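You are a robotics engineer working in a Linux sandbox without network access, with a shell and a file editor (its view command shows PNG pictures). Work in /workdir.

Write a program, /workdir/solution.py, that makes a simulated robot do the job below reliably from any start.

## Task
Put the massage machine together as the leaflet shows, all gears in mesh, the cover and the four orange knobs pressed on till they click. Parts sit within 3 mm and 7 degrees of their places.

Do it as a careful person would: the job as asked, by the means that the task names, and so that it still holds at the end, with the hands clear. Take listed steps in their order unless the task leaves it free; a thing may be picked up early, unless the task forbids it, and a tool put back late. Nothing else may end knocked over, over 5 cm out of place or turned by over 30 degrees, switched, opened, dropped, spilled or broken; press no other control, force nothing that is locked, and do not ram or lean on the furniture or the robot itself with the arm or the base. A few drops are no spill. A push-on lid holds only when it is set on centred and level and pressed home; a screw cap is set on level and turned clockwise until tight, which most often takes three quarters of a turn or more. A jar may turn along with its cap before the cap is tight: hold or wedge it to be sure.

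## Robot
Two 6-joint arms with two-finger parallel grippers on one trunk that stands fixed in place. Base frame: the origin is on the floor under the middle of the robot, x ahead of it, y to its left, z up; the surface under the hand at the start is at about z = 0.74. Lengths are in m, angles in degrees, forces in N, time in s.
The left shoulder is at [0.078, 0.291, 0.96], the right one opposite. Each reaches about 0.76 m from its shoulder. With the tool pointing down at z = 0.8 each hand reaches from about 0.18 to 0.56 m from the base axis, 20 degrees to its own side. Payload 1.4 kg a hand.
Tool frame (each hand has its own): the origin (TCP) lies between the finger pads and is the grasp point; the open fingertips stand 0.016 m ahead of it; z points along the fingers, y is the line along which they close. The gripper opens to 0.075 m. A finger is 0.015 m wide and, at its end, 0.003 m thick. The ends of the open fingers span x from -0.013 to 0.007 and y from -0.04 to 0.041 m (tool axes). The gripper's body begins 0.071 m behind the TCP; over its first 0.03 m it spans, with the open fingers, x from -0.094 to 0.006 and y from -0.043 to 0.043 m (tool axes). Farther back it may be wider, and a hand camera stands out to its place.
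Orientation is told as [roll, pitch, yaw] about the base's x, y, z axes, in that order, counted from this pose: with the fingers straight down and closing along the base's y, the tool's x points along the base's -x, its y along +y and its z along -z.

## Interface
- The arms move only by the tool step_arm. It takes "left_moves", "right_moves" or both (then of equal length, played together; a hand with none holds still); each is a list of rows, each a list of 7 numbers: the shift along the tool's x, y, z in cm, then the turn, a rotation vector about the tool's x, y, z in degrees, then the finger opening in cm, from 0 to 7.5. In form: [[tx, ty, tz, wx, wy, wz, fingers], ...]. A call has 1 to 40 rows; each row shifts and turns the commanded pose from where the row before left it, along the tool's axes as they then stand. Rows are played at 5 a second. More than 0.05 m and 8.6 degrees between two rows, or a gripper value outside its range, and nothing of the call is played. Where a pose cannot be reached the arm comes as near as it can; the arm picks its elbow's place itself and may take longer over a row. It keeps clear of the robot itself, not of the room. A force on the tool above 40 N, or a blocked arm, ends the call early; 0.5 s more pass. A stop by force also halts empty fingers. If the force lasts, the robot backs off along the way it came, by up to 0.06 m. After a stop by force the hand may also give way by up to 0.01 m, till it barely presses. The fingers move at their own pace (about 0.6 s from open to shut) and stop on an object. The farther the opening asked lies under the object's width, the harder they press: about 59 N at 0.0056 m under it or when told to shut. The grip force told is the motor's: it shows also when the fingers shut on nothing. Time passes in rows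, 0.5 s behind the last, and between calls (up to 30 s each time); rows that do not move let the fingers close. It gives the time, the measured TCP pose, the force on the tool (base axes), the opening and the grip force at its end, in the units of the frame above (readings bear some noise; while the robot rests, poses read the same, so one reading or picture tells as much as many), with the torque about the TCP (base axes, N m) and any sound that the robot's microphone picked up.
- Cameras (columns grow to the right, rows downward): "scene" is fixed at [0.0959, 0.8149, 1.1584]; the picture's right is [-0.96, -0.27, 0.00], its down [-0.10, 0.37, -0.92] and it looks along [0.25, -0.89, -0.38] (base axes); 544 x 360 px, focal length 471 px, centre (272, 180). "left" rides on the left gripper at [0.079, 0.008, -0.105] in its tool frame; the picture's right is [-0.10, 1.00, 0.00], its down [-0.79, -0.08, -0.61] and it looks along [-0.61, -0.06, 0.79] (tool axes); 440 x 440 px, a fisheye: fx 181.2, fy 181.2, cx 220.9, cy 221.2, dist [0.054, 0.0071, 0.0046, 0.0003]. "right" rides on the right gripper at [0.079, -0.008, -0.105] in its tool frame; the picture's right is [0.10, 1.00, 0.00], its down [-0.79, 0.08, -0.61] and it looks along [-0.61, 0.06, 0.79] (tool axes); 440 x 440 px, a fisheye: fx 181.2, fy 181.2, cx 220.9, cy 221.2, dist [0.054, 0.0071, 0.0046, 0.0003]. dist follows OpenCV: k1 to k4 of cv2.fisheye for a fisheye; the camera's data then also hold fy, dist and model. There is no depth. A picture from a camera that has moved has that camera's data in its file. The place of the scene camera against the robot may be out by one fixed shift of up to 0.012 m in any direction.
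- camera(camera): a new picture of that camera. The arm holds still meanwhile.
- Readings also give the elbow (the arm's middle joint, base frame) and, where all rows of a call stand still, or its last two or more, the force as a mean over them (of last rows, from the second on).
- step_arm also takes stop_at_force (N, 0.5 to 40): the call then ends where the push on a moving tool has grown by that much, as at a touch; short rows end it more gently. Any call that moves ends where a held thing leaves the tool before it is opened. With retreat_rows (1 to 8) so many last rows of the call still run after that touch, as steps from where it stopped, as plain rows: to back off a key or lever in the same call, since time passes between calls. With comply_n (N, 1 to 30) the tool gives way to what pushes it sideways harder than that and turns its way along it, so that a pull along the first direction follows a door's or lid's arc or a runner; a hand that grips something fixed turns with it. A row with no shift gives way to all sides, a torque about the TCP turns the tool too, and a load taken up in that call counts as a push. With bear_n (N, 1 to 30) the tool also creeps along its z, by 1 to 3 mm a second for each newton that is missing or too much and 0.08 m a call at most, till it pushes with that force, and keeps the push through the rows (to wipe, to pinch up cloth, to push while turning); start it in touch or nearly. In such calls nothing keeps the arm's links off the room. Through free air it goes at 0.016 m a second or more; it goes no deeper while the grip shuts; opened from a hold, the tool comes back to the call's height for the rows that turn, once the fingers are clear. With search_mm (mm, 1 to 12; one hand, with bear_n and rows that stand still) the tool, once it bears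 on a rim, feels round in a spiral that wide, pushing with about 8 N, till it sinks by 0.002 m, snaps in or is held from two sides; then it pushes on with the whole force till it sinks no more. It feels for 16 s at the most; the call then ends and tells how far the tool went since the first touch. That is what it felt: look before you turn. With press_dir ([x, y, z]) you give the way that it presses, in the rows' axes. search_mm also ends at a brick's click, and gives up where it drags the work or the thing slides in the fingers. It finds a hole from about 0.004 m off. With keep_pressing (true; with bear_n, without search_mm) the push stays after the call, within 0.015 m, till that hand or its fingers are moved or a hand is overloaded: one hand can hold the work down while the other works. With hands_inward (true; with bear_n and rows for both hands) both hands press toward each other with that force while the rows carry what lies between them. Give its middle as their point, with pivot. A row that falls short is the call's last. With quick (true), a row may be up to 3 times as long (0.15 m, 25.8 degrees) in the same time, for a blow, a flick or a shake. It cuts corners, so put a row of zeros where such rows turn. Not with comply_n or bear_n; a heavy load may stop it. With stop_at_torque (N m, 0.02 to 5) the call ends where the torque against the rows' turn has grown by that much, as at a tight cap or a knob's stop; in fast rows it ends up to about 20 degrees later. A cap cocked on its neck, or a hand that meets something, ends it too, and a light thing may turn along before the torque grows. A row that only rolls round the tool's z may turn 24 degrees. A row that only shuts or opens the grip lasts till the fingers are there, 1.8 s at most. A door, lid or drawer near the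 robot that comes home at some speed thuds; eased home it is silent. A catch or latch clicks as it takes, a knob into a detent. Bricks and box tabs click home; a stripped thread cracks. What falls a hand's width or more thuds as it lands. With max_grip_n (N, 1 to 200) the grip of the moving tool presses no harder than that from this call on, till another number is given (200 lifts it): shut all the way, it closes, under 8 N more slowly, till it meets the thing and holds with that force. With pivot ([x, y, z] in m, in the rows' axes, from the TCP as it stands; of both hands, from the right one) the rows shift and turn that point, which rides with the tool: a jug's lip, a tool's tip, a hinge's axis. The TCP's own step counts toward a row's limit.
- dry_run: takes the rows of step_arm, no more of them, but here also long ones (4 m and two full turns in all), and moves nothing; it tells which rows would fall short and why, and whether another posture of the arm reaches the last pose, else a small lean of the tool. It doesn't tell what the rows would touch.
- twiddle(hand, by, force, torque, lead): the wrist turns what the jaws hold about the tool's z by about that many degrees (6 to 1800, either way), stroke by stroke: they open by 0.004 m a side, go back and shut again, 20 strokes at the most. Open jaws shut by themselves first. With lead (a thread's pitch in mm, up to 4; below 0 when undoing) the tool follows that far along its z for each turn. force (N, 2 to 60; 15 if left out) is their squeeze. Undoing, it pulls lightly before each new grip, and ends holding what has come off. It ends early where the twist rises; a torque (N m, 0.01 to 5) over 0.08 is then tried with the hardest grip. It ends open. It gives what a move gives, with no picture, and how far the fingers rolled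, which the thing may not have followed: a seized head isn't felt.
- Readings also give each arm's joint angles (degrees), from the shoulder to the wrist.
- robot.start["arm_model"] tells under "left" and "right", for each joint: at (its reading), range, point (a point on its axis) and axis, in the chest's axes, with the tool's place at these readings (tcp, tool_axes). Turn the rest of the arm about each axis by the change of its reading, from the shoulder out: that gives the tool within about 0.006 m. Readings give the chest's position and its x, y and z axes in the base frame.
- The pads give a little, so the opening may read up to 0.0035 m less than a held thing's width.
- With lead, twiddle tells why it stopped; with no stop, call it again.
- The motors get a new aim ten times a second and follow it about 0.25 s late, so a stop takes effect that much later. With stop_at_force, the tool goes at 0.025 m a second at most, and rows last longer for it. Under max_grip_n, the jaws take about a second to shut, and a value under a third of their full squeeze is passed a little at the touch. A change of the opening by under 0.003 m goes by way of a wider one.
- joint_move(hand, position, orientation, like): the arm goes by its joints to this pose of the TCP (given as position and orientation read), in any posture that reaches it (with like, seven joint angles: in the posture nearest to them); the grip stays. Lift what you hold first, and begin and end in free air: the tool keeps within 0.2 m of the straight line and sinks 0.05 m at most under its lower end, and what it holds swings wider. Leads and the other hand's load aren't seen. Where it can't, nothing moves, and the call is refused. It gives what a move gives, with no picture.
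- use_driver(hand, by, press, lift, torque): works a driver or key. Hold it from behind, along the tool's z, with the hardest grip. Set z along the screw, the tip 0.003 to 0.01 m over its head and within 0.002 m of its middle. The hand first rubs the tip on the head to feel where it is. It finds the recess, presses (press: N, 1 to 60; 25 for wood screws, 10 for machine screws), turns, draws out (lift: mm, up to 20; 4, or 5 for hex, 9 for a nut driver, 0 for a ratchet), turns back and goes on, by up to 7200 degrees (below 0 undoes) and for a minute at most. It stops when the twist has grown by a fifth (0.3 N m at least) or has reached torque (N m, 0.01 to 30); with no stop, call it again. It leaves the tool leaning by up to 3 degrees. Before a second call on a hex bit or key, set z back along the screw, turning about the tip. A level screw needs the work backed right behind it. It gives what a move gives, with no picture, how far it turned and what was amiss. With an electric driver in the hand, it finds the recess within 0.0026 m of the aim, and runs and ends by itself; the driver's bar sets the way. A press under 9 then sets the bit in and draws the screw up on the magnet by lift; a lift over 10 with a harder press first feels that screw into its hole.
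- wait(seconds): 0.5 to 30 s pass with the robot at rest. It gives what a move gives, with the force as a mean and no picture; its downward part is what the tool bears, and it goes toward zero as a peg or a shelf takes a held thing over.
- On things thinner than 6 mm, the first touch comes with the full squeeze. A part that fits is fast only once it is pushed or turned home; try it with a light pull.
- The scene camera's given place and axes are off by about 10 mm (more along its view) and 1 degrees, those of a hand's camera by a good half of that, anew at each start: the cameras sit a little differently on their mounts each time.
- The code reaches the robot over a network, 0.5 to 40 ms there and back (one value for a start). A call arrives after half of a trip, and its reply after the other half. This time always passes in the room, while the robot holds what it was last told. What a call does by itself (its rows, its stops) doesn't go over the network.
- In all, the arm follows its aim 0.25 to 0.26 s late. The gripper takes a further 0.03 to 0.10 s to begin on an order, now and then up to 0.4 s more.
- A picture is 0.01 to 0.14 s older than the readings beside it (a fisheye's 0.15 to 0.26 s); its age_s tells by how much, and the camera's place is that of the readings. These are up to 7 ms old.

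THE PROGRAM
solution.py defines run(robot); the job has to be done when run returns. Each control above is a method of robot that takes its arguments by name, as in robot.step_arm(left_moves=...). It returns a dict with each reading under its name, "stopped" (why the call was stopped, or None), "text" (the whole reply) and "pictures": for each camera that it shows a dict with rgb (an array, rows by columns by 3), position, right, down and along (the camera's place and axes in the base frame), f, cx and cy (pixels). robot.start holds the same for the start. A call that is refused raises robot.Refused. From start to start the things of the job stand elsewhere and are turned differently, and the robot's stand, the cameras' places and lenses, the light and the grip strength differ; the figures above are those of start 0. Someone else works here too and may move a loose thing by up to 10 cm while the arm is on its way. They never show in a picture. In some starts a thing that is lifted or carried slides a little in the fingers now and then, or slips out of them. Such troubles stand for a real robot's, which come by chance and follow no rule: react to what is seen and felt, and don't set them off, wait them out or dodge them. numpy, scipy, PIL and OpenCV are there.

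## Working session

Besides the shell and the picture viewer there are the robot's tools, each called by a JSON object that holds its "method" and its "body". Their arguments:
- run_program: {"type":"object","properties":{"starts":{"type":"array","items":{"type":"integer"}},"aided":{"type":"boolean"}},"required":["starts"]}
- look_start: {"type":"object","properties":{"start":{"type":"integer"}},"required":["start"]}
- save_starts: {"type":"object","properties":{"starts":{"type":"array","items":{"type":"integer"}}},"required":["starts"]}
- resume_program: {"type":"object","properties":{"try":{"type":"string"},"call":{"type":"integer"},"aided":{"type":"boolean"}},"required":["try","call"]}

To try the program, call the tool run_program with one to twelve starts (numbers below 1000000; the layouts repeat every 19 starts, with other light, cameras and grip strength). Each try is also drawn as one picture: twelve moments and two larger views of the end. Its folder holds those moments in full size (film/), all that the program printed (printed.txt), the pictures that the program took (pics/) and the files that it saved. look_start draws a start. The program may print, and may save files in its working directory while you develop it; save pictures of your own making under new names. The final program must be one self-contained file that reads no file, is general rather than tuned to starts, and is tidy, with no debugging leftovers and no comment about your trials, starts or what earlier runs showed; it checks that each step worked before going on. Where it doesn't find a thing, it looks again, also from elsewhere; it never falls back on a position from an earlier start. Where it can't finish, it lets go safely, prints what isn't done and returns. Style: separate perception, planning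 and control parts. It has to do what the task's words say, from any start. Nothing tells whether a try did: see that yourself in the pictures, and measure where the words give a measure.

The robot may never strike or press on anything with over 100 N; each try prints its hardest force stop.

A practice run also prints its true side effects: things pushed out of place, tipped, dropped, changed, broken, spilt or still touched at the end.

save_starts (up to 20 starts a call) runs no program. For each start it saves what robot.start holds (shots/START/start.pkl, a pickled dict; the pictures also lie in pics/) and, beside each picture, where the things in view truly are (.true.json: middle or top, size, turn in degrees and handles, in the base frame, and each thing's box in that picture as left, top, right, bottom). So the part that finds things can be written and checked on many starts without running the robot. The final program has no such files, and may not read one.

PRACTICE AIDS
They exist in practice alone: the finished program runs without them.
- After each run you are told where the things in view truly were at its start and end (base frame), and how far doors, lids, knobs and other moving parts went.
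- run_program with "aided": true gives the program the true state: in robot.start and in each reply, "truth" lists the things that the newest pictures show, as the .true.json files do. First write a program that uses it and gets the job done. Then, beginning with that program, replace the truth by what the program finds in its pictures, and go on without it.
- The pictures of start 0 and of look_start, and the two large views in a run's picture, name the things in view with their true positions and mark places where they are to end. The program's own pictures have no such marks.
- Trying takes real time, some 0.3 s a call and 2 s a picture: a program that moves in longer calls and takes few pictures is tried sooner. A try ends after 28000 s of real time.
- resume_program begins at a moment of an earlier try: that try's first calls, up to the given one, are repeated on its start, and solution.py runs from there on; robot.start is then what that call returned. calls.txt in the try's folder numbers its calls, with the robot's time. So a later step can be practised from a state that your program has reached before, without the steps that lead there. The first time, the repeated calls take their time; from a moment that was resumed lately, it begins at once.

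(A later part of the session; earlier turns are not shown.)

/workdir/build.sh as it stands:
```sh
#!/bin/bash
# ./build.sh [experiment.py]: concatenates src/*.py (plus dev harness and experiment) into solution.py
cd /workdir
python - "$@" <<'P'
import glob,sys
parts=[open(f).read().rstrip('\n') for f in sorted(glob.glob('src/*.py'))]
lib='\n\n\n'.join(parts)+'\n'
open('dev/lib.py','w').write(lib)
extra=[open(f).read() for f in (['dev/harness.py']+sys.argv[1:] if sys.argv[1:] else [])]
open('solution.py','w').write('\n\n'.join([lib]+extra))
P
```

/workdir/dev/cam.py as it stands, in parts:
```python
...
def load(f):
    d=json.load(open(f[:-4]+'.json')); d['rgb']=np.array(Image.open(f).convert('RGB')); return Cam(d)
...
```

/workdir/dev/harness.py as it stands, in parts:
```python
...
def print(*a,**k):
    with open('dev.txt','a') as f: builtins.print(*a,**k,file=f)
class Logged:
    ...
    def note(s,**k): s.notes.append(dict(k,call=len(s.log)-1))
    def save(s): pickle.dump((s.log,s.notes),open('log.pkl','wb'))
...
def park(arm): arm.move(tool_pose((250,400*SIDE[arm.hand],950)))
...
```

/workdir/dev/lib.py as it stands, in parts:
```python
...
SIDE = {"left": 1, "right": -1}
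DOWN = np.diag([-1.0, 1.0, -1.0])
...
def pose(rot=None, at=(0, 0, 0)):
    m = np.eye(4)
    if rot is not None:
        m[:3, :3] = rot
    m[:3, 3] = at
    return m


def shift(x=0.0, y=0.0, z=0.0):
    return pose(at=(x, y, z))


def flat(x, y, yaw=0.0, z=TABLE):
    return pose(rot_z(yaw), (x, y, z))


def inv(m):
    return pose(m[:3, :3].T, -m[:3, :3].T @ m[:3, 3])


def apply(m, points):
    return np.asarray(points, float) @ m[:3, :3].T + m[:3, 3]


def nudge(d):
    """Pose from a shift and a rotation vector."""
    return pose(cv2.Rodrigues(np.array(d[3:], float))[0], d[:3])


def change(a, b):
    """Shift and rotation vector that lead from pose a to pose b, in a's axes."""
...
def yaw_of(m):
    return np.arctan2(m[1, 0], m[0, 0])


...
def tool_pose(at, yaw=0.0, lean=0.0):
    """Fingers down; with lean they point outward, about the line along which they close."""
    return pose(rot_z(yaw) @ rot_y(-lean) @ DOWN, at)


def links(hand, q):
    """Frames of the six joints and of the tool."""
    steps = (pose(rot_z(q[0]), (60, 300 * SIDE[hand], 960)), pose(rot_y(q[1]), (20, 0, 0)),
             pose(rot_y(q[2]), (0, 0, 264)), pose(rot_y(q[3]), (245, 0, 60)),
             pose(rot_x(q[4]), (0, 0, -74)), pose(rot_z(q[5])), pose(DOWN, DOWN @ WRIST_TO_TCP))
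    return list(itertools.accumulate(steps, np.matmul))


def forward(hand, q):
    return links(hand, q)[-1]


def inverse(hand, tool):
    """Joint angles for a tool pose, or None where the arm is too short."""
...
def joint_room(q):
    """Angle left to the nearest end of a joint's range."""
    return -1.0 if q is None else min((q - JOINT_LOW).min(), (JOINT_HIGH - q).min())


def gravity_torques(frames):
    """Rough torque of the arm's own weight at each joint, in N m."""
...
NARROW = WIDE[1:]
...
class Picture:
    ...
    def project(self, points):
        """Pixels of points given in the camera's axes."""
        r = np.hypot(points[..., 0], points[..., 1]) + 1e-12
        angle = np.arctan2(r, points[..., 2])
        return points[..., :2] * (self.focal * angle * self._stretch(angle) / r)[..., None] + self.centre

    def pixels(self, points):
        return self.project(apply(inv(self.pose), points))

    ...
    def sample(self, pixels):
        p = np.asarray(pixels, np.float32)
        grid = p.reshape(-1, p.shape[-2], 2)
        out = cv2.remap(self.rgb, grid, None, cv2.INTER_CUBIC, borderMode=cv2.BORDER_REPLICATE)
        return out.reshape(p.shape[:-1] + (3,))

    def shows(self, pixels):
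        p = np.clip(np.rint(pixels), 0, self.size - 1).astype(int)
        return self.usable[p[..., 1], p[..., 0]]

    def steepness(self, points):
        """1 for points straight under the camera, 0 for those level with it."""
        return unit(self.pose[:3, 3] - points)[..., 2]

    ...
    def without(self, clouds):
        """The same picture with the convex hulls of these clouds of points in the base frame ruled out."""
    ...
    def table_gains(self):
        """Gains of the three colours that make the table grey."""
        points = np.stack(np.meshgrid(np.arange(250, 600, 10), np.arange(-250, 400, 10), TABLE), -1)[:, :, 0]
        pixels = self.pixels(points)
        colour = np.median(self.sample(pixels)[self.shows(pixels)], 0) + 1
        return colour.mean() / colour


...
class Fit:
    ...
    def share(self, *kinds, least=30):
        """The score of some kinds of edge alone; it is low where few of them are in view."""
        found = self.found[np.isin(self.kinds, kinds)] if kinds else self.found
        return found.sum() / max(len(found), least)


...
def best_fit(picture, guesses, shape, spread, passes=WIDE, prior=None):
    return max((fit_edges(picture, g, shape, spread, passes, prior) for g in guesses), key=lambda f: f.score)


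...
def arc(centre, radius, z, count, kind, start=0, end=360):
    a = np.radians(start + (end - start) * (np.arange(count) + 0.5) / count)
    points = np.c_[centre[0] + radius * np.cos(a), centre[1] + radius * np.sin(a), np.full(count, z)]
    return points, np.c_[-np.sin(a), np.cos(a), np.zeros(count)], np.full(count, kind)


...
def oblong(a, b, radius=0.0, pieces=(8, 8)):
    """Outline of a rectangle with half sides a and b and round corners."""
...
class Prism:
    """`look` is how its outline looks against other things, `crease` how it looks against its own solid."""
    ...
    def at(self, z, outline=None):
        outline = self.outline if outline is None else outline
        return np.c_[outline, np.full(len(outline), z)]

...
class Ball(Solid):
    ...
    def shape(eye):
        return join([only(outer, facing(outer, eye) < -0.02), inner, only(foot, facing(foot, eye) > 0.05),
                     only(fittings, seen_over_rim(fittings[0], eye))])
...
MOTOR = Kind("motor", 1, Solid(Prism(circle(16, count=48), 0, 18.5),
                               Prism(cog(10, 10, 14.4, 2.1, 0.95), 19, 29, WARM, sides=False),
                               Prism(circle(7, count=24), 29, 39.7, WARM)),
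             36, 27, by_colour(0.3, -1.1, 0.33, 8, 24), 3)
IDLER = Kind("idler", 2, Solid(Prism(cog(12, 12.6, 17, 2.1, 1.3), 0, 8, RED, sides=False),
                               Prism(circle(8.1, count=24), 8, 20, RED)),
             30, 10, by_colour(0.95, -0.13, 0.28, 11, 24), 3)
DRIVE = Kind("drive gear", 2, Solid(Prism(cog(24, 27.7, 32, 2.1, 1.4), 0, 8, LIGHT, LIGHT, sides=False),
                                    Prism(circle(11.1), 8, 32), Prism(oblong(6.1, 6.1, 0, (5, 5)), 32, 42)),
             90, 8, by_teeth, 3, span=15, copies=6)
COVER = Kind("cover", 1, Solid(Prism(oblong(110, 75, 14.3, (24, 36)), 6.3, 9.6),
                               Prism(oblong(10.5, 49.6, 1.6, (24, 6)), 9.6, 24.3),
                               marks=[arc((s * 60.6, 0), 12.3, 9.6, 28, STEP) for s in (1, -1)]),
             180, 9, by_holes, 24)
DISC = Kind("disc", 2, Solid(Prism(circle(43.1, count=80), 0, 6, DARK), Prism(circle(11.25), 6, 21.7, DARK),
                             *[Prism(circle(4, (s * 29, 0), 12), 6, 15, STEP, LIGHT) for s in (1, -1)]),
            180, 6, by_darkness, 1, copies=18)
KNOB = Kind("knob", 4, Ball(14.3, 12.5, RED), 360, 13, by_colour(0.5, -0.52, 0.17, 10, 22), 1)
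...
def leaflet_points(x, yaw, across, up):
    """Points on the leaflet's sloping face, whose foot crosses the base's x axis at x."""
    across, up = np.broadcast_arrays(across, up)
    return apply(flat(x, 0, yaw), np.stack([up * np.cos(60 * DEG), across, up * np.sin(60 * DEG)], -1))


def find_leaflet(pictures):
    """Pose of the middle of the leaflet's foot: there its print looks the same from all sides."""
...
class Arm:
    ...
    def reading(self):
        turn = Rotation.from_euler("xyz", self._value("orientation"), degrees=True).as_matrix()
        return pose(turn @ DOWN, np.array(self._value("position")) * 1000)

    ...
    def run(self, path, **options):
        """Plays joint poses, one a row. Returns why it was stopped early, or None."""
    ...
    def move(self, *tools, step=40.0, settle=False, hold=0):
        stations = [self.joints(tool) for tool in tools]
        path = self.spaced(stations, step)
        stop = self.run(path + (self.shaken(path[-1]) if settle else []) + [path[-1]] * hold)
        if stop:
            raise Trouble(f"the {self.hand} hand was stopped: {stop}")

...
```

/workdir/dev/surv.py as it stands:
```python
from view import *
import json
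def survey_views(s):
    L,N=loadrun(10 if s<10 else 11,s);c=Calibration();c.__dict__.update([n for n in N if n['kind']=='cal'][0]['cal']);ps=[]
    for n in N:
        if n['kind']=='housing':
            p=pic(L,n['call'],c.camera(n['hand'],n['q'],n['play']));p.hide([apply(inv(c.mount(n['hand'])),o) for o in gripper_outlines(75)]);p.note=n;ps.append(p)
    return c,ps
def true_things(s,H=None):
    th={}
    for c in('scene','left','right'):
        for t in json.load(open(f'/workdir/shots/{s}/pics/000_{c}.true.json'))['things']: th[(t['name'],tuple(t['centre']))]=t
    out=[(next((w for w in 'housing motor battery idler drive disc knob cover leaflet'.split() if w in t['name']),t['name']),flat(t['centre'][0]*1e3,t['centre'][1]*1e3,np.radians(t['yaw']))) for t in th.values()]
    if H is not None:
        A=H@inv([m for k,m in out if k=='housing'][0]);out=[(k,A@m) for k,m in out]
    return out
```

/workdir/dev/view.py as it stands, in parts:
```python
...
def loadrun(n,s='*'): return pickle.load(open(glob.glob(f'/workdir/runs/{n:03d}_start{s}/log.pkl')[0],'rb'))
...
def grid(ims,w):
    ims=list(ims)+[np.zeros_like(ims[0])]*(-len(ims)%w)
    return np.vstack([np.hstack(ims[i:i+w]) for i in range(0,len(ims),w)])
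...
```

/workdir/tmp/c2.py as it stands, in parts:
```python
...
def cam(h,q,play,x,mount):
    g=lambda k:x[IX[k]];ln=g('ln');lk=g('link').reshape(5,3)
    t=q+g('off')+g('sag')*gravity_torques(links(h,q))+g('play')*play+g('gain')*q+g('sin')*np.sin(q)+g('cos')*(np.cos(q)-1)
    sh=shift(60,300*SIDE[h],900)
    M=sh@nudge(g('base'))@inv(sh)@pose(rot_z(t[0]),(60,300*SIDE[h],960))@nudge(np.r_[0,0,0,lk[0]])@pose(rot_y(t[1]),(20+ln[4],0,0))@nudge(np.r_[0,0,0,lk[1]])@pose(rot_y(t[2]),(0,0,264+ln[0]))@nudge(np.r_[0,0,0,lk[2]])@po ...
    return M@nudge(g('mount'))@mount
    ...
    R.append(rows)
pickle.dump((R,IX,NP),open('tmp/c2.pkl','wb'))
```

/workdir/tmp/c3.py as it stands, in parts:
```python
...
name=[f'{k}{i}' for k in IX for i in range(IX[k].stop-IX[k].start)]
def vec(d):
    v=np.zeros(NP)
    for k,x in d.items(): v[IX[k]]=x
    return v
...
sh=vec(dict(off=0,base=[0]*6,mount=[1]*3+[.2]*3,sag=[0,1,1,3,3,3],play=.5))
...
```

View /workdir/tmp/a.png

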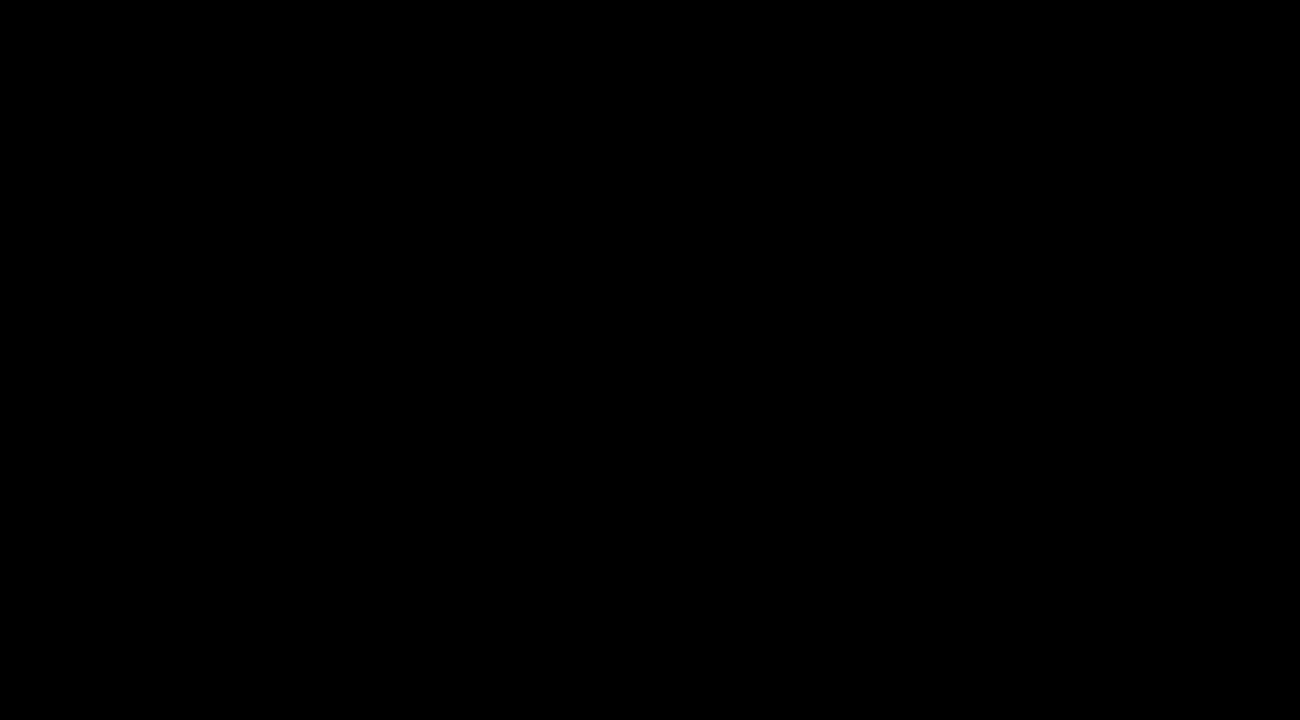

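```bash
cd /workdir; cat > tmp/d5.py <<'E'
import sys;sys.path.insert(0,'dev')
from surv import *
ims=[]
for s in (1,3,4,7,9,14,16,17):
    c,ps=survey_views(s);Lf=find_leaflet(ps)
    P=apply(Lf,leaflet_points(0,0,np.arange(280,-280,-2.),np.arange(330,-30,-2.)[:,None]))
    im=np.nan_to_num(np.nanmedian([np.where(p.shows(uv)[...,None],p.sample(uv),np.nan) for p in ps for uv in [p.pixels(P)]],0));cv2.rectangle(im,(35,12),(245,165),(0,255,0));ims.append(im)
a=grid(ims,4)
c,ps=survey_views(7);X,Y=np.meshgrid(np.arange(760,90,-2.),np.arange(560,-560,-2.),indexing='ij');P=np.stack([X,Y,X*0+748],-1)
im=np.nan_to_num(np.nanmedian([np.where((p.shows(uv)&(p.steepness(P)>.5))[...,None],p.sample(uv),np.nan) for p in ps for uv in [p.pixels(P)]],0))
print([(k,m[:2,3].round()) for k,m in true_things(7,c.housing) if k=='drive'])
save(np.vstack([a,np.hstack([im,im*0])]))
E
python -W ignore tmp/d5.py
```

```text
[('drive', array([613.,  13.])), ('drive', array([ 718., -432.]))]
```

View /workdir/tmp/a.png

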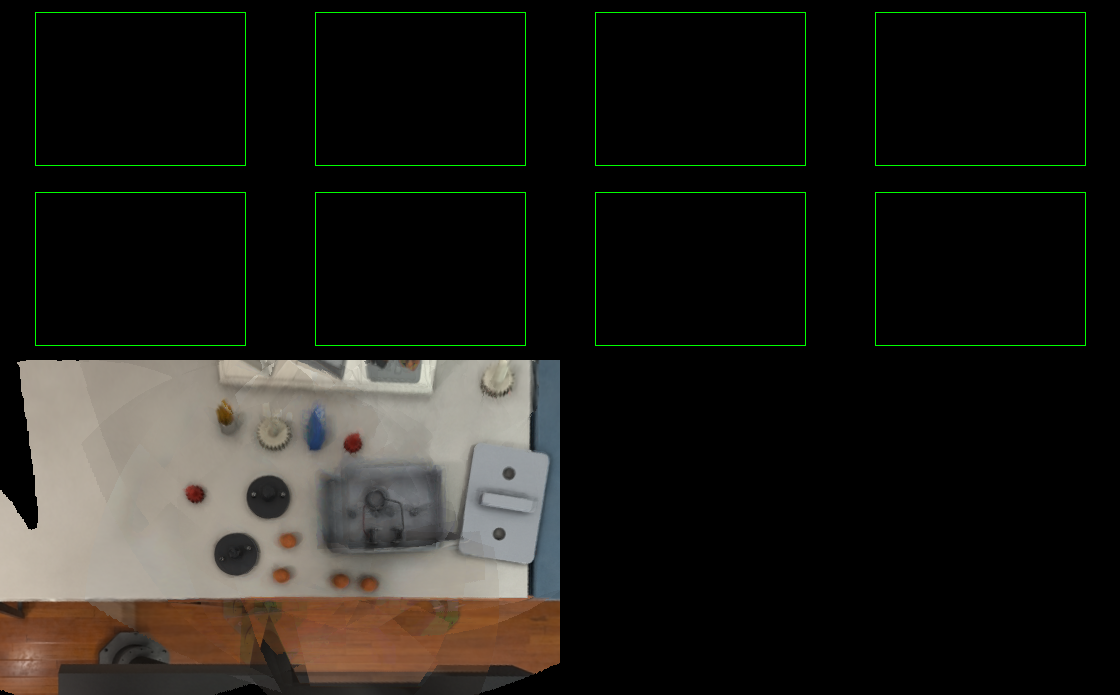

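```bash
cd /workdir; sed -i 's/P=apply(Lf,leaflet_points/P=apply(Lf@shift(z=-TABLE),leaflet_points/; s/^a=grid(ims,4)/save(grid(ims,4));sys.exit()/; s/(1,3,4,7,9,14,16,17)/(1,2,3,4,6,7,9,10,14,15,16,17)/' tmp/d5.py; python -W ignore tmp/d5.py
```

```text
(no output)
```

View /workdir/tmp/a.png

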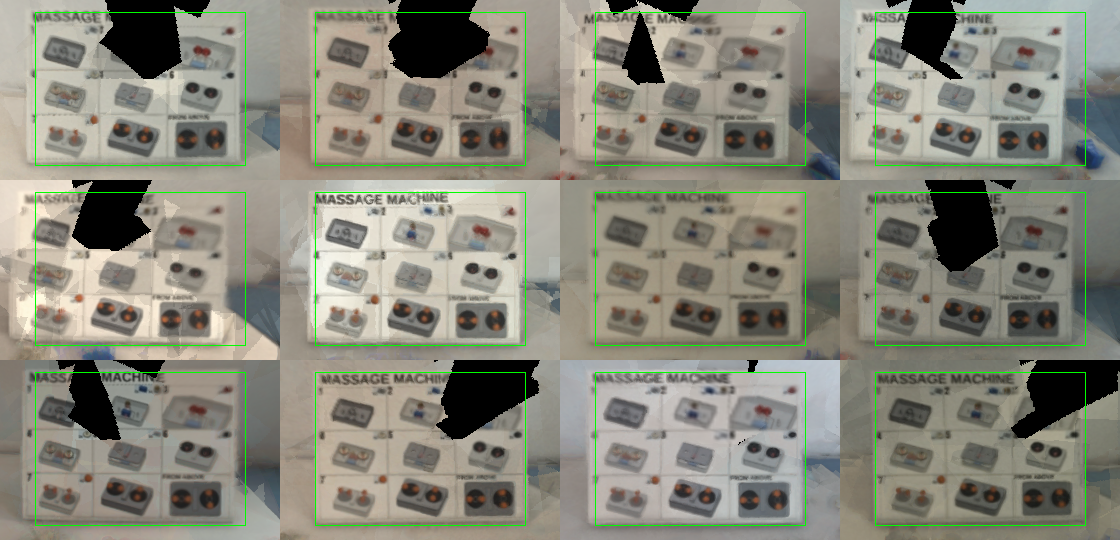

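```bash
cd /workdir; cat > tmp/c5.py <<'E'
import sys;sys.path.insert(0,'dev')
from surv import *
G=dict(off=6,base=6,mount=6,sag=6,play=6,ln=5,gain=6,cam=3,hz=1,link=15,sin=6,cos=6)
IX={};j=0
for k,n in G.items(): IX[k]=slice(j,j+n);j+=n
NP=j
exec(open('tmp/c2.py').read().split('NP=j')[1].split('R=[]')[0])
KK={'idler':(IDLER,9),'drive':(DRIVE,8),'disc':(DISC,5),'knob':(KNOB,12.5),'cover':(COVER,9),'motor':(MOTOR,25)}
R=[]
for s in range(19):
    c,ps=survey_views(s);T=true_things(s,c.housing);T0=true_things(s);Ht=[m for k,m in T0 if k=='housing'][0];A=Ht@inv(c.housing);rows=[];X0={}
    for h in SIDE:
        x=np.zeros(NP);x[:30]=c.state[36*(h=='right'):][:30];sh=shift(60,300*SIDE[h],900)
        x[IX['base']]=change(np.eye(4),inv(sh)@A@sh@nudge(x[IX['base']]));X0[h]=x
    hx=np.array([Ht[0,3],Ht[1,3],yaw_of(Ht)])
    for p in ps:
        n=p.note;h=n['hand'];x=X0[h];p.rgb=p.rgb*np.float32(p.table_gains());pts=[];uv=[]
        box=apply(c.housing,Prism(oblong(110,75,14),0,0).at(50));q=p.without([np.vstack([box,box-[0,0,50]])])
        for (k,m),(_,m0) in zip(T,T0):
            if k not in KK or p.steepness(m[:3,3])<.55: continue
            kind,z=KK[k];ring=apply(m,arc((0,0),kind.solid.radius*.7,z,12,0)[0])
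            if not q.shows(q.pixels(ring)).all(): continue
            f=best_fit(q,[inv(q.pose)@shift(a,b)@m for a,b in((0,0),(5,0),(-5,0),(0,5),(0,-5))],kind.solid,[8,8,4,.01,.01,.03],NARROW)
            if f.share(least=40)<.55: continue
            pts.append(apply(m0,(0,0,z)));uv.append(q.project(apply(f.seen,(0,0,z))))
        f=n['fit'];pts=np.array(pts).reshape(-1,3);uv=np.array(uv).reshape(-1,2)
        def model(x,hx):
            C=inv(cam(h,n['q'],n['play'],x,c.mounts[h]));S=C@flat(*hx);S[:3,3]*=1+x[IX['cam']][0]
            u=p.project(apply(C,pts));u=u+(u-p.centre)*x[IX['cam']][1]
            return np.r_[change(f['seen'],S@shift(z=x[IX['hz']][0])) if f else [],u.ravel()]
        y0=model(x,hx)
        if not len(y0): continue
        J=np.array([(model(x+1e-5*e,hx)-y0)/1e-5 for e in np.eye(NP)]).T;Jh=np.array([(model(x,hx+1e-5*e)-y0)/1e-5 for e in np.eye(3)]).T
        Cm=np.eye(len(y0))*.5**2;y=np.r_[np.zeros(6*bool(f)),uv.ravel()]-y0+J@x
        if f: Cm[:6,:6]=np.linalg.inv(f['info']+1e-9*np.eye(6));y[:6]+=Cm[:6,:6]@f['pull']
        rows.append((h,J,Jh,y,Cm,J[:,IX['mount']]))
    R.append(rows);print(s,sum(len(r[3]) for r in rows),end='; ',flush=True)
pickle.dump((R,IX,NP),open('tmp/c2.pkl','wb'))
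E
export OMP_NUM_THREADS=1 OPENBLAS_NUM_THREADS=1; time python tmp/c5.py
cat > tmp/c6.py <<'E'
import sys;sys.path.insert(0,'tmp')
from c3 import R,IX,NP,U,name,vec,np
from scipy.linalg import block_diag
# per-start information after marginalising noise; parameters: left NP, right NP, housing 3
def infos(nz,W=None):
    out=[];ld=0
    for si,rows in enumerate(R):
        Z=[]
        for ri,(h,J,Jh,y,Cm,Jd) in enumerate(rows):
            C=Cm*nz[0]**2+Jd[:,:3]@Jd[:,:3].T*nz[1]**2+Jd[:,3:]@Jd[:,3:].T*np.radians(nz[2])**2
            if W: C=C+np.diag(W[si][ri])
            Lc=np.linalg.cholesky(C);ld+=2*np.log(np.diag(Lc)).sum()
            Z.append(np.linalg.solve(Lc,np.c_[J*U*(h=='left'),J*U*(h=='right'),Jh*[.4,.4,.006],y]))
        Z=np.vstack(Z);out.append(Z.T@Z)
    return out,ld
I=np.eye(NP);MIR=np.ones(NP)
for k,m in dict(off=[-1,1,1,1,-1,-1],base=[1,-1,1,-1,1,-1],mount=[1,-1,1,-1,1,-1]).items(): MIR[IX[k]]=m
def solve(inf,H,full=False):
    Ms,ld=inf;cols=lambda v,a,b:np.vstack([I*v*a,I*v*b,np.zeros((3,NP))])[:,v>0]
    B=np.hstack([cols(H['own'],1,0),cols(H['own'],0,1),cols(H['both'],1,1),cols(H['mir'],1,MIR),np.eye(2*NP+3)[:,-3:]]);S=np.hstack([cols(H['sh'],1,1),cols(H['shm'],1,MIR)])
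    T=block_diag(np.hstack([B,S]),1);n=B.shape[1];A=np.diag(np.r_[np.ones(S.shape[1]),0]);c=ld;keep=[]
    for M in Ms:
        M=T.T@M@T;P=M[:n,:n]+np.eye(n);K=np.linalg.solve(P,M[:n,n:]);A=A+M[n:,n:]-M[n:,:n]@K;c+=np.linalg.slogdet(P)[1];keep.append(K)
    x=np.linalg.solve(A[:-1,:-1],A[:-1,-1]);c=.5*(c+A[-1,-1]-x@A[:-1,-1]+np.linalg.slogdet(A[:-1,:-1])[1])
    if not full: return c
    return c,S@x,np.sqrt(np.diag(S@np.linalg.inv(A[:-1,:-1])@S.T)),[S@x+B@(K[:,-1]-K[:,:-1]@x) for K in keep]
def reweigh(xs):
    W=[]
    for rows,x in zip(R,xs):
        w=[]
        for h,J,Jh,y,Cm,Jd in rows:
            e=y-J@(U*x[NP*(h=='right'):][:NP])-Jh@(x[-3:]*[.4,.4,.006]);w.append(np.where((np.abs(e)>2)&(np.diag(Cm)==.25),100,0))
        W.append(w)
    return W
big=vec(dict(off=2,base=[10]*3+[2]*3,mount=[3]*3+[.5]*3,sag=1,play=.3,ln=5,gain=3,cam=1,hz=3,link=1,sin=2,cos=2))
H=dict(own=vec(dict(off=[1,1,1,2.5,2,2.5],base=[5,5,5,.5,.5,.3],mount=[.3]*3+[.4]*3,play=.03)),both=np.zeros(NP),mir=np.zeros(NP),sh=vec(dict(play=.3,base=[10,0,10,0,2,0],mount=[3,0,3,0,0,0])),shm=np.zeros(NP))
nz=[1,.5,.05];W=reweigh(solve(infos(nz),H,True)[3]);print('outliers',sum((a>0).sum() for w in W for a in w))
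inf=infos(nz,W);best=solve(inf,H)
for it in range(int(sys.argv[1])):
    o=[]
    for k in H:
        for i in range(NP):
            if H[k][i]==0 and(k not in('mir','shm') or MIR[i]<0) and (k.startswith('sh') or i<IX['link'].start):
                H[k][i]=big[i]/(1 if k.startswith('sh') else 3);o.append((solve(inf,H)-best,k,i,H[k][i]));H[k][i]=0
    o.sort();print([(k,name[i],round(c)) for c,k,i,_ in o[:4]],flush=True)
    if o[0][0]<-3: H[o[0][1]][o[0][2]]=o[0][3];best+=o[0][0]
    if it%4==3:
      for _ in range(2):
        for k,v in H.items():
            for i in np.nonzero(v)[0]:
                for t in ([0] if k.startswith('sh') else [v[i]*.6,v[i]*1.6,0]):
                    old=v[i];v[i]=t;c=solve(inf,H)
                    if c<best+(2 if t==0 else -.1): best=c
                    else: v[i]=old
        for i in range(3):
            for f in(.7,1.4):
                n2=list(nz);n2[i]*=f;i2=infos(n2,W);c=solve(i2,H)
                if c<best: best,nz,inf=c,n2,i2
      c,x,sd,xs=solve(inf,H,True);print(round(best),nz,{name[i]:f'{x[i]:.2f}±{sd[i]:.2f}'+('m' if H['shm'][i] else '') for i in range(NP) if sd[i]>0})
      for k in('own','both','mir'): print(k,{name[i]:round(float(H[k][i]),2) for i in range(NP) if H[k][i]})
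E
time timeout 500 python tmp/c6.py 16 2>&1 | tail -32 | cut -c1-700
```

```text
0 204; 1 208; 2 184; 3 200; 4 204; 5 214; 6 182; 7 206; 8 198; 9 168; 10 208; 11 208; 12 190; 13 196; 14 208; 15 196; 16 182; 17 200; 18 200; [('sh', 'cam0', -597), ('both', 'cam0', -546), ('own', 'cam0', -505), ('sh', 'cam1', -123)]
[('sh', 'sag1', -67), ('sh', 'gain1', -66), ('sh', 'cos1', -64), ('sh', 'sin1', -60)]
[('sh', 'link13', -10), ('sh', 'hz0', -8), ('both', 'base0', -5), ('own', 'ln0', -4)]
[('sh', 'hz0', -7), ('both', 'base0', -5), ('own', 'ln0', -4), ('sh', 'link6', -2)]
-3625 [0.7, 0.7, 0.06999999999999999] {'base2': '-7.93±0.49', 'base4': '-0.95±0.04', 'mount2': '-7.19±0.32', 'sag1': '0.07±0.00', 'play0': '-0.14±0.01', 'play1': '-0.05±0.01', 'play3': '-0.06±0.01', 'play4': '-0.08±0.01', 'play5': '-0.04±0.01', 'cam0': '0.76±0.02', 'hz0': '0.33±0.04', 'link13': '-0.33±0.08'}
own {'off0': 0.6, 'off3': 2.5, 'off4': 2.0, 'off5': 2.5, 'base0': 12.8, 'base1': 3.0, 'base2': 1.8, 'base3': 0.3, 'base4': 0.18, 'mount3': 0.24, 'mount4': 0.24, 'play2': 0.03}
both {}
mir {}
[('own', 'ln0', -7), ('sh', 'sin1', -6), ('sh', 'link1', -3), ('sh', 'link4', -3)]
[('sh', 'sin1', -5), ('sh', 'sag4', -3), ('sh', 'link1', -3), ('sh', 'link4', -3)]
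[('sh', 'sag4', -5), ('sh', 'sin4', -5), ('sh', 'gain4', -4), ('sh', 'sag3', -2)]
[('sh', 'sag3', -6), ('sh', 'link6', -1), ('sh', 'ln3', -1), ('sh', 'mount5', -1)]
-3651 [0.7, 0.7, 0.06999999999999999] {'base2': '-4.17±0.75', 'base4': '-1.05±0.04', 'mount2': '-4.56±0.58', 'sag1': '0.15±0.02', 'sag3': '0.30±0.07', 'sag4': '1.75±0.39', 'play0': '-0.14±0.01', 'play1': '-0.05±0.01', 'play3': '-0.05±0.01', 'play4': '-0.06±0.01', 'play5': '-0.04±0.01', 'cam0': '0.76±0.02', 'hz0': '0.39±0.05', 'link13': '-0.27±0.08', 'sin1': '-0.79±0.18'}
own {'off0': 0.6, 'off3': 2.5, 'off4': 2.0, 'off5': 2.5, 'base0': 12.8, 'base1': 3.0, 'base2': 1.08, 'base3': 0.3, 'base4': 0.18, 'mount3': 0.24, 'mount4': 0.24, 'play2': 0.03, 'ln0': 1.0}
both {}
mir {}
[('own', 'mount2', -2), ('sh', 'mount5', -1), ('sh', 'link6', -1), ('sh', 'mount0', -1)]
[('own', 'mount2', -2), ('sh', 'mount5', -1), ('sh', 'link6', -1), ('sh', 'mount0', -1)]
[('own', 'mount2', -2), ('sh', 'mount5', -1), ('sh', 'link6', -1), ('sh', 'mount0', -1)]
[('own', 'mount2', -2), ('sh', 'mount5', -1), ('sh', 'link6', -1), ('sh', 'mount0', -1)]
-3651 [0.7, 0.7, 0.06999999999999999] {'base2': '-4.17±0.75', 'base4': '-1.05±0.04', 'mount2': '-4.56±0.58', 'sag1': '0.15±0.02', 'sag3': '0.30±0.07', 'sag4': '1.75±0.39', 'play0': '-0.14±0.01', 'play1': '-0.05±0.01', 'play3': '-0.05±0.01', 'play4': '-0.06±0.01', 'play5': '-0.04±0.01', 'cam0': '0.76±0.02', 'hz0': '0.39±0.05', 'link13': '-0.27±0.08', 'sin1': '-0.79±0.18'}
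own {'off0': 0.6, 'off3': 2.5, 'off4': 2.0, 'off5': 2.5, 'base0': 12.8, 'base1': 3.0, 'base2': 1.08, 'base3': 0.3, 'base4': 0.18, 'mount3': 0.24, 'mount4': 0.24, 'play2': 0.03, 'ln0': 1.0}
both {}
mir {}
[('own', 'mount2', -2), ('sh', 'mount5', -1), ('sh', 'link6', -1), ('sh', 'mount0', -1)]
[('own', 'mount2', -2), ('sh', 'mount5', -1), ('sh', 'link6', -1), ('sh', 'mount0', -1)]
[('own', 'mount2', -2), ('sh', 'mount5', -1), ('sh', 'link6', -1), ('sh', 'mount0', -1)]
[('own', 'mount2', -2), ('sh', 'mount5', -1), ('sh', 'link6', -1), ('sh', 'mount0', -1)]
-3651 [0.7, 0.7, 0.06999999999999999] {'base2': '-4.17±0.75', 'base4': '-1.05±0.04', 'mount2': '-4.56±0.58', 'sag1': '0.15±0.02', 'sag3': '0.30±0.07', 'sag4': '1.75±0.39', 'play0': '-0.14±0.01', 'play1': '-0.05±0.01', 'play3': '-0.05±0.01', 'play4': '-0.06±0.01', 'play5': '-0.04±0.01', 'cam0': '0.76±0.02', 'hz0': '0.39±0.05', 'link13': '-0.27±0.08', 'sin1': '-0.79±0.18'}
own {'off0': 0.6, 'off3': 2.5, 'off4': 2.0, 'off5': 2.5, 'base0': 12.8, 'base1': 3.0, 'base2': 1.08, 'base3': 0.3, 'base4': 0.18, 'mount3': 0.24, 'mount4': 0.24, 'play2': 0.03, 'ln0': 1.0}
both {}
mir {}
real	0m51.428s
user	0m51.286s
sys	0m0.132s

real	0m5.904s
user	0m5.862s
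sys	0m0.044s
```

```bash
cd /workdir; python - <<'E'
s=open('tmp/c6.py').read().split("for it in range(int")[0]
s+='''
H['own']=vec(dict(off=[.7,.2,.2,2.5,2,2.5],base=[12,3,1.5,.3,.2,.1],mount=[.2,.2,.3,.25,.25,.25],play=.03))
inf=infos([.7,.7,.07],W)
for extra in (dict(),dict(off=[0,2,0,0,0,0]),dict(off=[0,2,2,0,0,0],sag=[0,1,1,1,2,0]),dict(off=[0,2,2,0,0,0],sag=[0,1,1,1,2,0],ln=5),dict(off=[0,2,2,0,0,0],sag=[0,1,1,1,2,0],mount=[3,3,0,.3,.3,.3])):
    H['sh']=vec({**dict(play=.3,base=[0,0,10,0,2,0],ln=[0,0,0,5,0],sag=[0,1,0,1,0,0],cam=[1,0,0],hz=1),**extra})
    c,x,sd,xs=solve(inf,H,True);print(round(c),{name[i]:f'{x[i]:.3f}±{sd[i]:.2f}' for i in range(NP) if sd[i]>0})
xs=np.array(xs);np.set_printoptions(precision=1,suppress=True,linewidth=200)
print(np.c_[xs[:,[0,3,4,5,6,7,8]],xs[:,NP:][:,[0,3,4,5,6,7,8]]][:10])
'''
open('tmp/c7.py','w').write(s)
E
python tmp/c7.py | cut -c1-600
```

```text
outliers 7
-3616 {'base2': '-6.710±0.63', 'base4': '-0.977±0.04', 'sag1': '0.068±0.00', 'sag3': '0.239±0.07', 'play0': '-0.133±0.01', 'play1': '-0.047±0.01', 'play2': '-0.004±0.01', 'play3': '-0.059±0.01', 'play4': '-0.100±0.01', 'play5': '-0.052±0.01', 'ln3': '-5.702±0.54', 'cam0': '0.765±0.02', 'hz0': '0.375±0.04'}
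-3615 {'off1': '0.252±0.12', 'base2': '-5.894±0.74', 'base4': '-1.003±0.04', 'sag1': '0.058±0.01', 'sag3': '0.255±0.07', 'play0': '-0.136±0.01', 'play1': '-0.047±0.01', 'play2': '-0.007±0.01', 'play3': '-0.054±0.01', 'play4': '-0.104±0.01', 'play5': '-0.053±0.01', 'ln3': '-5.594±0.54', 'cam0': '0.769±0.02', 'hz0': '0.383±0.04'}
-3623 {'off1': '0.425±0.13', 'off2': '-0.540±0.34', 'base2': '-4.232±0.92', 'base4': '-1.065±0.05', 'sag1': '0.051±0.01', 'sag2': '0.101±0.07', 'sag3': '0.301±0.08', 'sag4': '2.170±0.42', 'play0': '-0.141±0.01', 'play1': '-0.050±0.01', 'play2': '-0.006±0.01', 'play3': '-0.052±0.01', 'play4': '-0.055±0.02', 'play5': '-0.050±0.01', 'ln3': '-4.105±0.61', 'cam0': '0.760±0.02', 'hz0': '0.402±0.05'}
-3618 {'off1': '0.719±0.18', 'off2': '-0.953±0.37', 'base2': '-2.131±1.22', 'base4': '-1.053±0.05', 'sag1': '0.036±0.01', 'sag2': '0.156±0.07', 'sag3': '0.382±0.09', 'sag4': '1.886±0.44', 'play0': '-0.141±0.01', 'play1': '-0.048±0.01', 'play2': '-0.010±0.01', 'play3': '-0.048±0.01', 'play4': '-0.056±0.02', 'play5': '-0.051±0.01', 'ln0': '0.171±0.29', 'ln1': '0.634±0.51', 'ln2': '2.529±1.09', 'ln3': '-5.226±0.84', 'ln4': '-1.663±0.78', 'cam0': '0.760±0.02', 'hz0': '0.408±0.05'}
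-3624 {'off1': '0.602±0.13', 'off2': '-0.392±0.34', 'base2': '-2.575±1.01', 'base4': '-1.046±0.05', 'mount0': '0.551±0.15', 'mount1': '0.261±0.23', 'mount3': '-0.006±0.05', 'mount4': '-0.102±0.05', 'mount5': '-0.073±0.24', 'sag1': '0.042±0.01', 'sag2': '0.053±0.07', 'sag3': '0.475±0.10', 'sag4': '2.265±0.44', 'play0': '-0.146±0.01', 'play1': '-0.055±0.01', 'play2': '-0.013±0.01', 'play3': '-0.047±0.01', 'play4': '-0.056±0.02', 'play5': '-0.051±0.01', 'ln3': '-2.861±0.68', 'cam0': '0.758±0.02', 'hz0': '0.412±0.05'}
[[ -0.6  -0.8   2.6   0.4  -2.3  -3.1  -1.6   0.    3.6  -0.3  -3.1  15.1  -2.9  -4.1]
 [ -0.1   3.3  -0.9  -1.6  14.1   2.3  -2.2   0.1  -2.2  -0.9  -1.1  -9.6   0.9  -2.3]
 [ -0.2  -0.9   0.7  -0.1  -3.2  -1.5  -2.8  -0.1   2.4   0.7   0.2  11.1  -2.5  -3.3]
 [ -1.    4.9   3.2  -0.5  20.7  -3.8  -4.2  -0.1  -3.    0.3  -0.5 -13.2  -1.2  -1.2]
 [  0.2  -2.    1.2  -3.1  -8.4  -6.5  -1.7  -0.   -1.1  -1.5   0.7  -5.5   4.4  -2.5]
 [  0.1   0.6  -0.3  -2.5   3.1  -1.9  -2.2  -0.7   0.1   2.2  -1.3   0.6  -3.1  -2.3]
 [ -0.2   0.8   1.    0.1   3.2  -2.1  -2.5  -0.5   0.9   2.1  -1.    5.5  -3.6  -2.9]
 [  0.4  -0.1  -1.4  -2.9   0.4  -1.   -2.3   0.4   0.6  -1.2  -1.5   3.5   0.2  -3.1]
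 [  0.7  -4.   -1.9  -2.4 -17.1  -1.5  -0.1   0.4   1.4  -0.8   7.    8.    4.1  -3.4]
 [ -0.2  -1.5   1.2   1.9  -7.6  -1.3  -1.1   0.2  -0.2  -0.7   0.5   0.3   1.2  -3.5]]
```

```bash
cd /workdir; cat >> tmp/c7.py <<'E'
sys.path.insert(0,'dev')
from view import *
exec(open('tmp/c2.py').read().split('NP=j')[1].split('R=[]')[0])
E=[]
for s,x in enumerate(xs):
    st=pickle.load(open(f'shots/{s}/start.pkl','rb'))
    for i,h in enumerate(SIDE):
        M=pose(Rotation.from_euler('xyz',st[h+'_orientation'],degrees=True).as_matrix()@DOWN,np.array(st[h+'_position'])*1e3);q=inverse(h,M)
        v=x[NP*i:][:NP]*U;v[IX['mount']]=0;E.append(np.r_[cam(h,q,0,v,np.eye(4))[:3,3]-M[:3,3],x[NP*i:][:9]])
E=np.array(E);print(E[:,:3].mean(0),E[:,:3].std(0))
for j in range(3):
    A=np.c_[E[:,6:9],np.ones(len(E))];k=np.linalg.lstsq(A,E[:,9+j],rcond=None)[0];print(j,k,(E[:,9+j]-A@k).std())
print(E[:,3:].std(0))
E
python tmp/c7.py | tail -5
```

```text
[ 0.06 -1.08  1.38] [2.22 5.37 0.9 ]
0 [4.3  0.01 0.05 0.23] 0.8485607251536682
1 [ 0.17 -1.11  0.52 -0.58] 1.2708744210735565
2 [-0.35  0.07  0.   -2.41] 0.6261065923556801
[0.5  0.1  0.09 2.17 1.73 2.19 9.37 2.52 0.99]
```

```bash
cd /workdir
cat > tmp/g1.py <<'E'
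import sys;sys.path.insert(0,'dev')
from view import *
def rd(r,h): return pose(Rotation.from_euler('xyz',r[h+'_orientation'],degrees=True).as_matrix()@DOWN,np.array(r[h+'_position'])*1e3)
def moves(L):
    aim={h:rd(L[0][2],h) for h in SIDE};out=[];last=L[0][2]
    for name,k,r in L[1:]:
        if name=='step_arm':
            for h in SIDE:
                if h+'_moves' in k:
                    Q=[inverse(h,aim[h])]
                    for row in k[h+'_moves']: aim[h]=aim[h]@nudge(np.r_[np.array(row[:3])*10,np.radians(row[3:6])]);Q.append(inverse(h,aim[h]))
                    if r['stopped'] or 'out of reach' in r['text']: return out
                    out.append((h,np.degrees(Q),np.degrees(inverse(h,rd(last,h))),np.degrees(inverse(h,rd(r,h)))))
        if 'left_position' in r: last=r
    return out
if __name__=='__main__':
  A=[]
  for r,s in [(10,s) for s in range(10)]+[(12,1),(12,10)]:
    for h,Q,q0,q1 in moves(loadrun(r,s)[0]):
        i=len(Q)-1
        while i>0 and np.abs(Q[i]-Q[-1]).max()<1e-6: i-=1
        if i<2: continue
        v=Q[-1]-Q[max(i-2,0)];A.append((s+100*r+.5*(h=='right'),v,Q[-1]-q1,gravity_torques(links(h,np.radians(q1)))))
  ids=np.array([a[0] for a in A]);V,E,T=(np.array([a[i] for a in A]) for i in(1,2,3))
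  for j in range(6):
    o=[]
    for sg in(1,-1):
      for lo,hi in((1.5,5),(5,50)):
        m=(sg*V[:,j]>lo)&(sg*V[:,j]<hi);res=np.concatenate([E[m&(ids==i),j]-E[m&(ids==i),j].mean() for i in set(ids) if (m&(ids==i)).sum()>1]+[[0]])
        o.append(f'{sg:+d} v{lo}: n{m.sum()} {E[m,j].mean():.2f}±{E[m,j].std():.2f} (in {res.std():.2f})')
    print(j,*o,sep=' | ')
E
python -W ignore tmp/g1.py; python - <<'E'
import sys;sys.path.insert(0,'/workdir/dev')
from view import *
import glob
for n in range(1,13):
  for f in glob.glob(f'/workdir/runs/{n:03d}_start*/log.pkl')[:1]:
    L=pickle.load(open(f,'rb'));L=L[0] if isinstance(L,tuple) else L
    for e in L:
        if e[0]=='dry_run': print(n,{k:v for k,v in e[2].items() if k!='pictures'});break
E
```

```text
0 | +1 v1.5: n28 0.24±0.10 (in 0.09) | +1 v5: n70 0.21±0.16 (in 0.10) | -1 v1.5: n30 -0.20±0.12 (in 0.10) | -1 v5: n79 -0.22±0.16 (in 0.11)
1 | +1 v1.5: n35 0.71±0.28 (in 0.18) | +1 v5: n100 0.77±0.30 (in 0.23) | -1 v1.5: n30 -0.89±0.44 (in 0.35) | -1 v5: n54 -0.71±0.25 (in 0.19)
2 | +1 v1.5: n24 0.35±0.44 (in 0.30) | +1 v5: n100 0.45±0.27 (in 0.22) | -1 v1.5: n28 -0.41±0.59 (in 0.50) | -1 v5: n76 -0.55±0.64 (in 0.48)
3 | +1 v1.5: n55 0.50±0.39 (in 0.32) | +1 v5: n37 0.66±0.42 (in 0.31) | -1 v1.5: n52 -0.48±0.30 (in 0.25) | -1 v5: n95 -0.55±0.26 (in 0.22)
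4 | +1 v1.5: n45 0.58±0.18 (in 0.11) | +1 v5: n20 0.65±0.12 (in 0.11) | -1 v1.5: n46 -0.59±0.16 (in 0.10) | -1 v5: n16 -0.50±0.15 (in 0.13)
5 | +1 v1.5: n11 0.44±0.25 (in 0.16) | +1 v5: n84 0.44±0.16 (in 0.13) | -1 v1.5: n14 -0.39±0.20 (in 0.13) | -1 v5: n86 -0.39±0.15 (in 0.11)
8 {'stopped': None, 'text': 'left hand would fall short: row 1 (row 1: joint 4 at its end (1 is at the shoulder); short by 0.766 m and 0.0 degrees; no clear posture reaches the last pose from here)', 'left hand would fall short': 'row 1 (row 1: joint 4 at its end (1 is at the shoulder); short by 0.766 m and 0.0 degrees; no clear posture reaches the last pose from here)'}
```

```bash
cd /workdir; cat > dev/x4.py <<'E'
def experiment(rig):
    rng=np.random.default_rng(int(abs(rig.arms['left'].q.sum())*1e6)%1000)
    a0=np.radians([.15,1,.4,.4,.5,.3]);g=np.array([.2,.55,.33,.27,.35,.33]);tol=np.radians([.03,.05,.05,.06,.06,.1])
    park(rig.arms['right'])
    for h in SIDE:
        arm=rig.arms[h];k=0
        while k<9:
            M=tool_pose((rng.uniform(280,500),SIDE[h]*rng.uniform(-100,300),rng.uniform(860,880)),rng.uniform(-1.5,1.5),rng.uniform(0,.4))
            q=inverse(h,M)
            if joint_room(q)<.15: continue
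            k+=1;arm.move(shift(z=25)@M,M,hold=1);q=arm.aimed
            for it in range(6):
                e=q-arm.q;amp=np.sign(e)*(a0+np.abs(e)/g)*(np.abs(e)>tol)*rng.uniform(.75,1.25,6);amp=np.clip(amp,-.05,.05)
                before=arm.q;arm.run([q+amp,q,q]);rig.robot.note(kind='pulse',hand=h,it=it,e=e,amp=amp,inc=arm.q-before,q=q,err=arm.reading()[:3,3]-forward(h,q)[:3,3])
        park(arm)
E
./build.sh dev/x4.py
```

```text
(no output)
```

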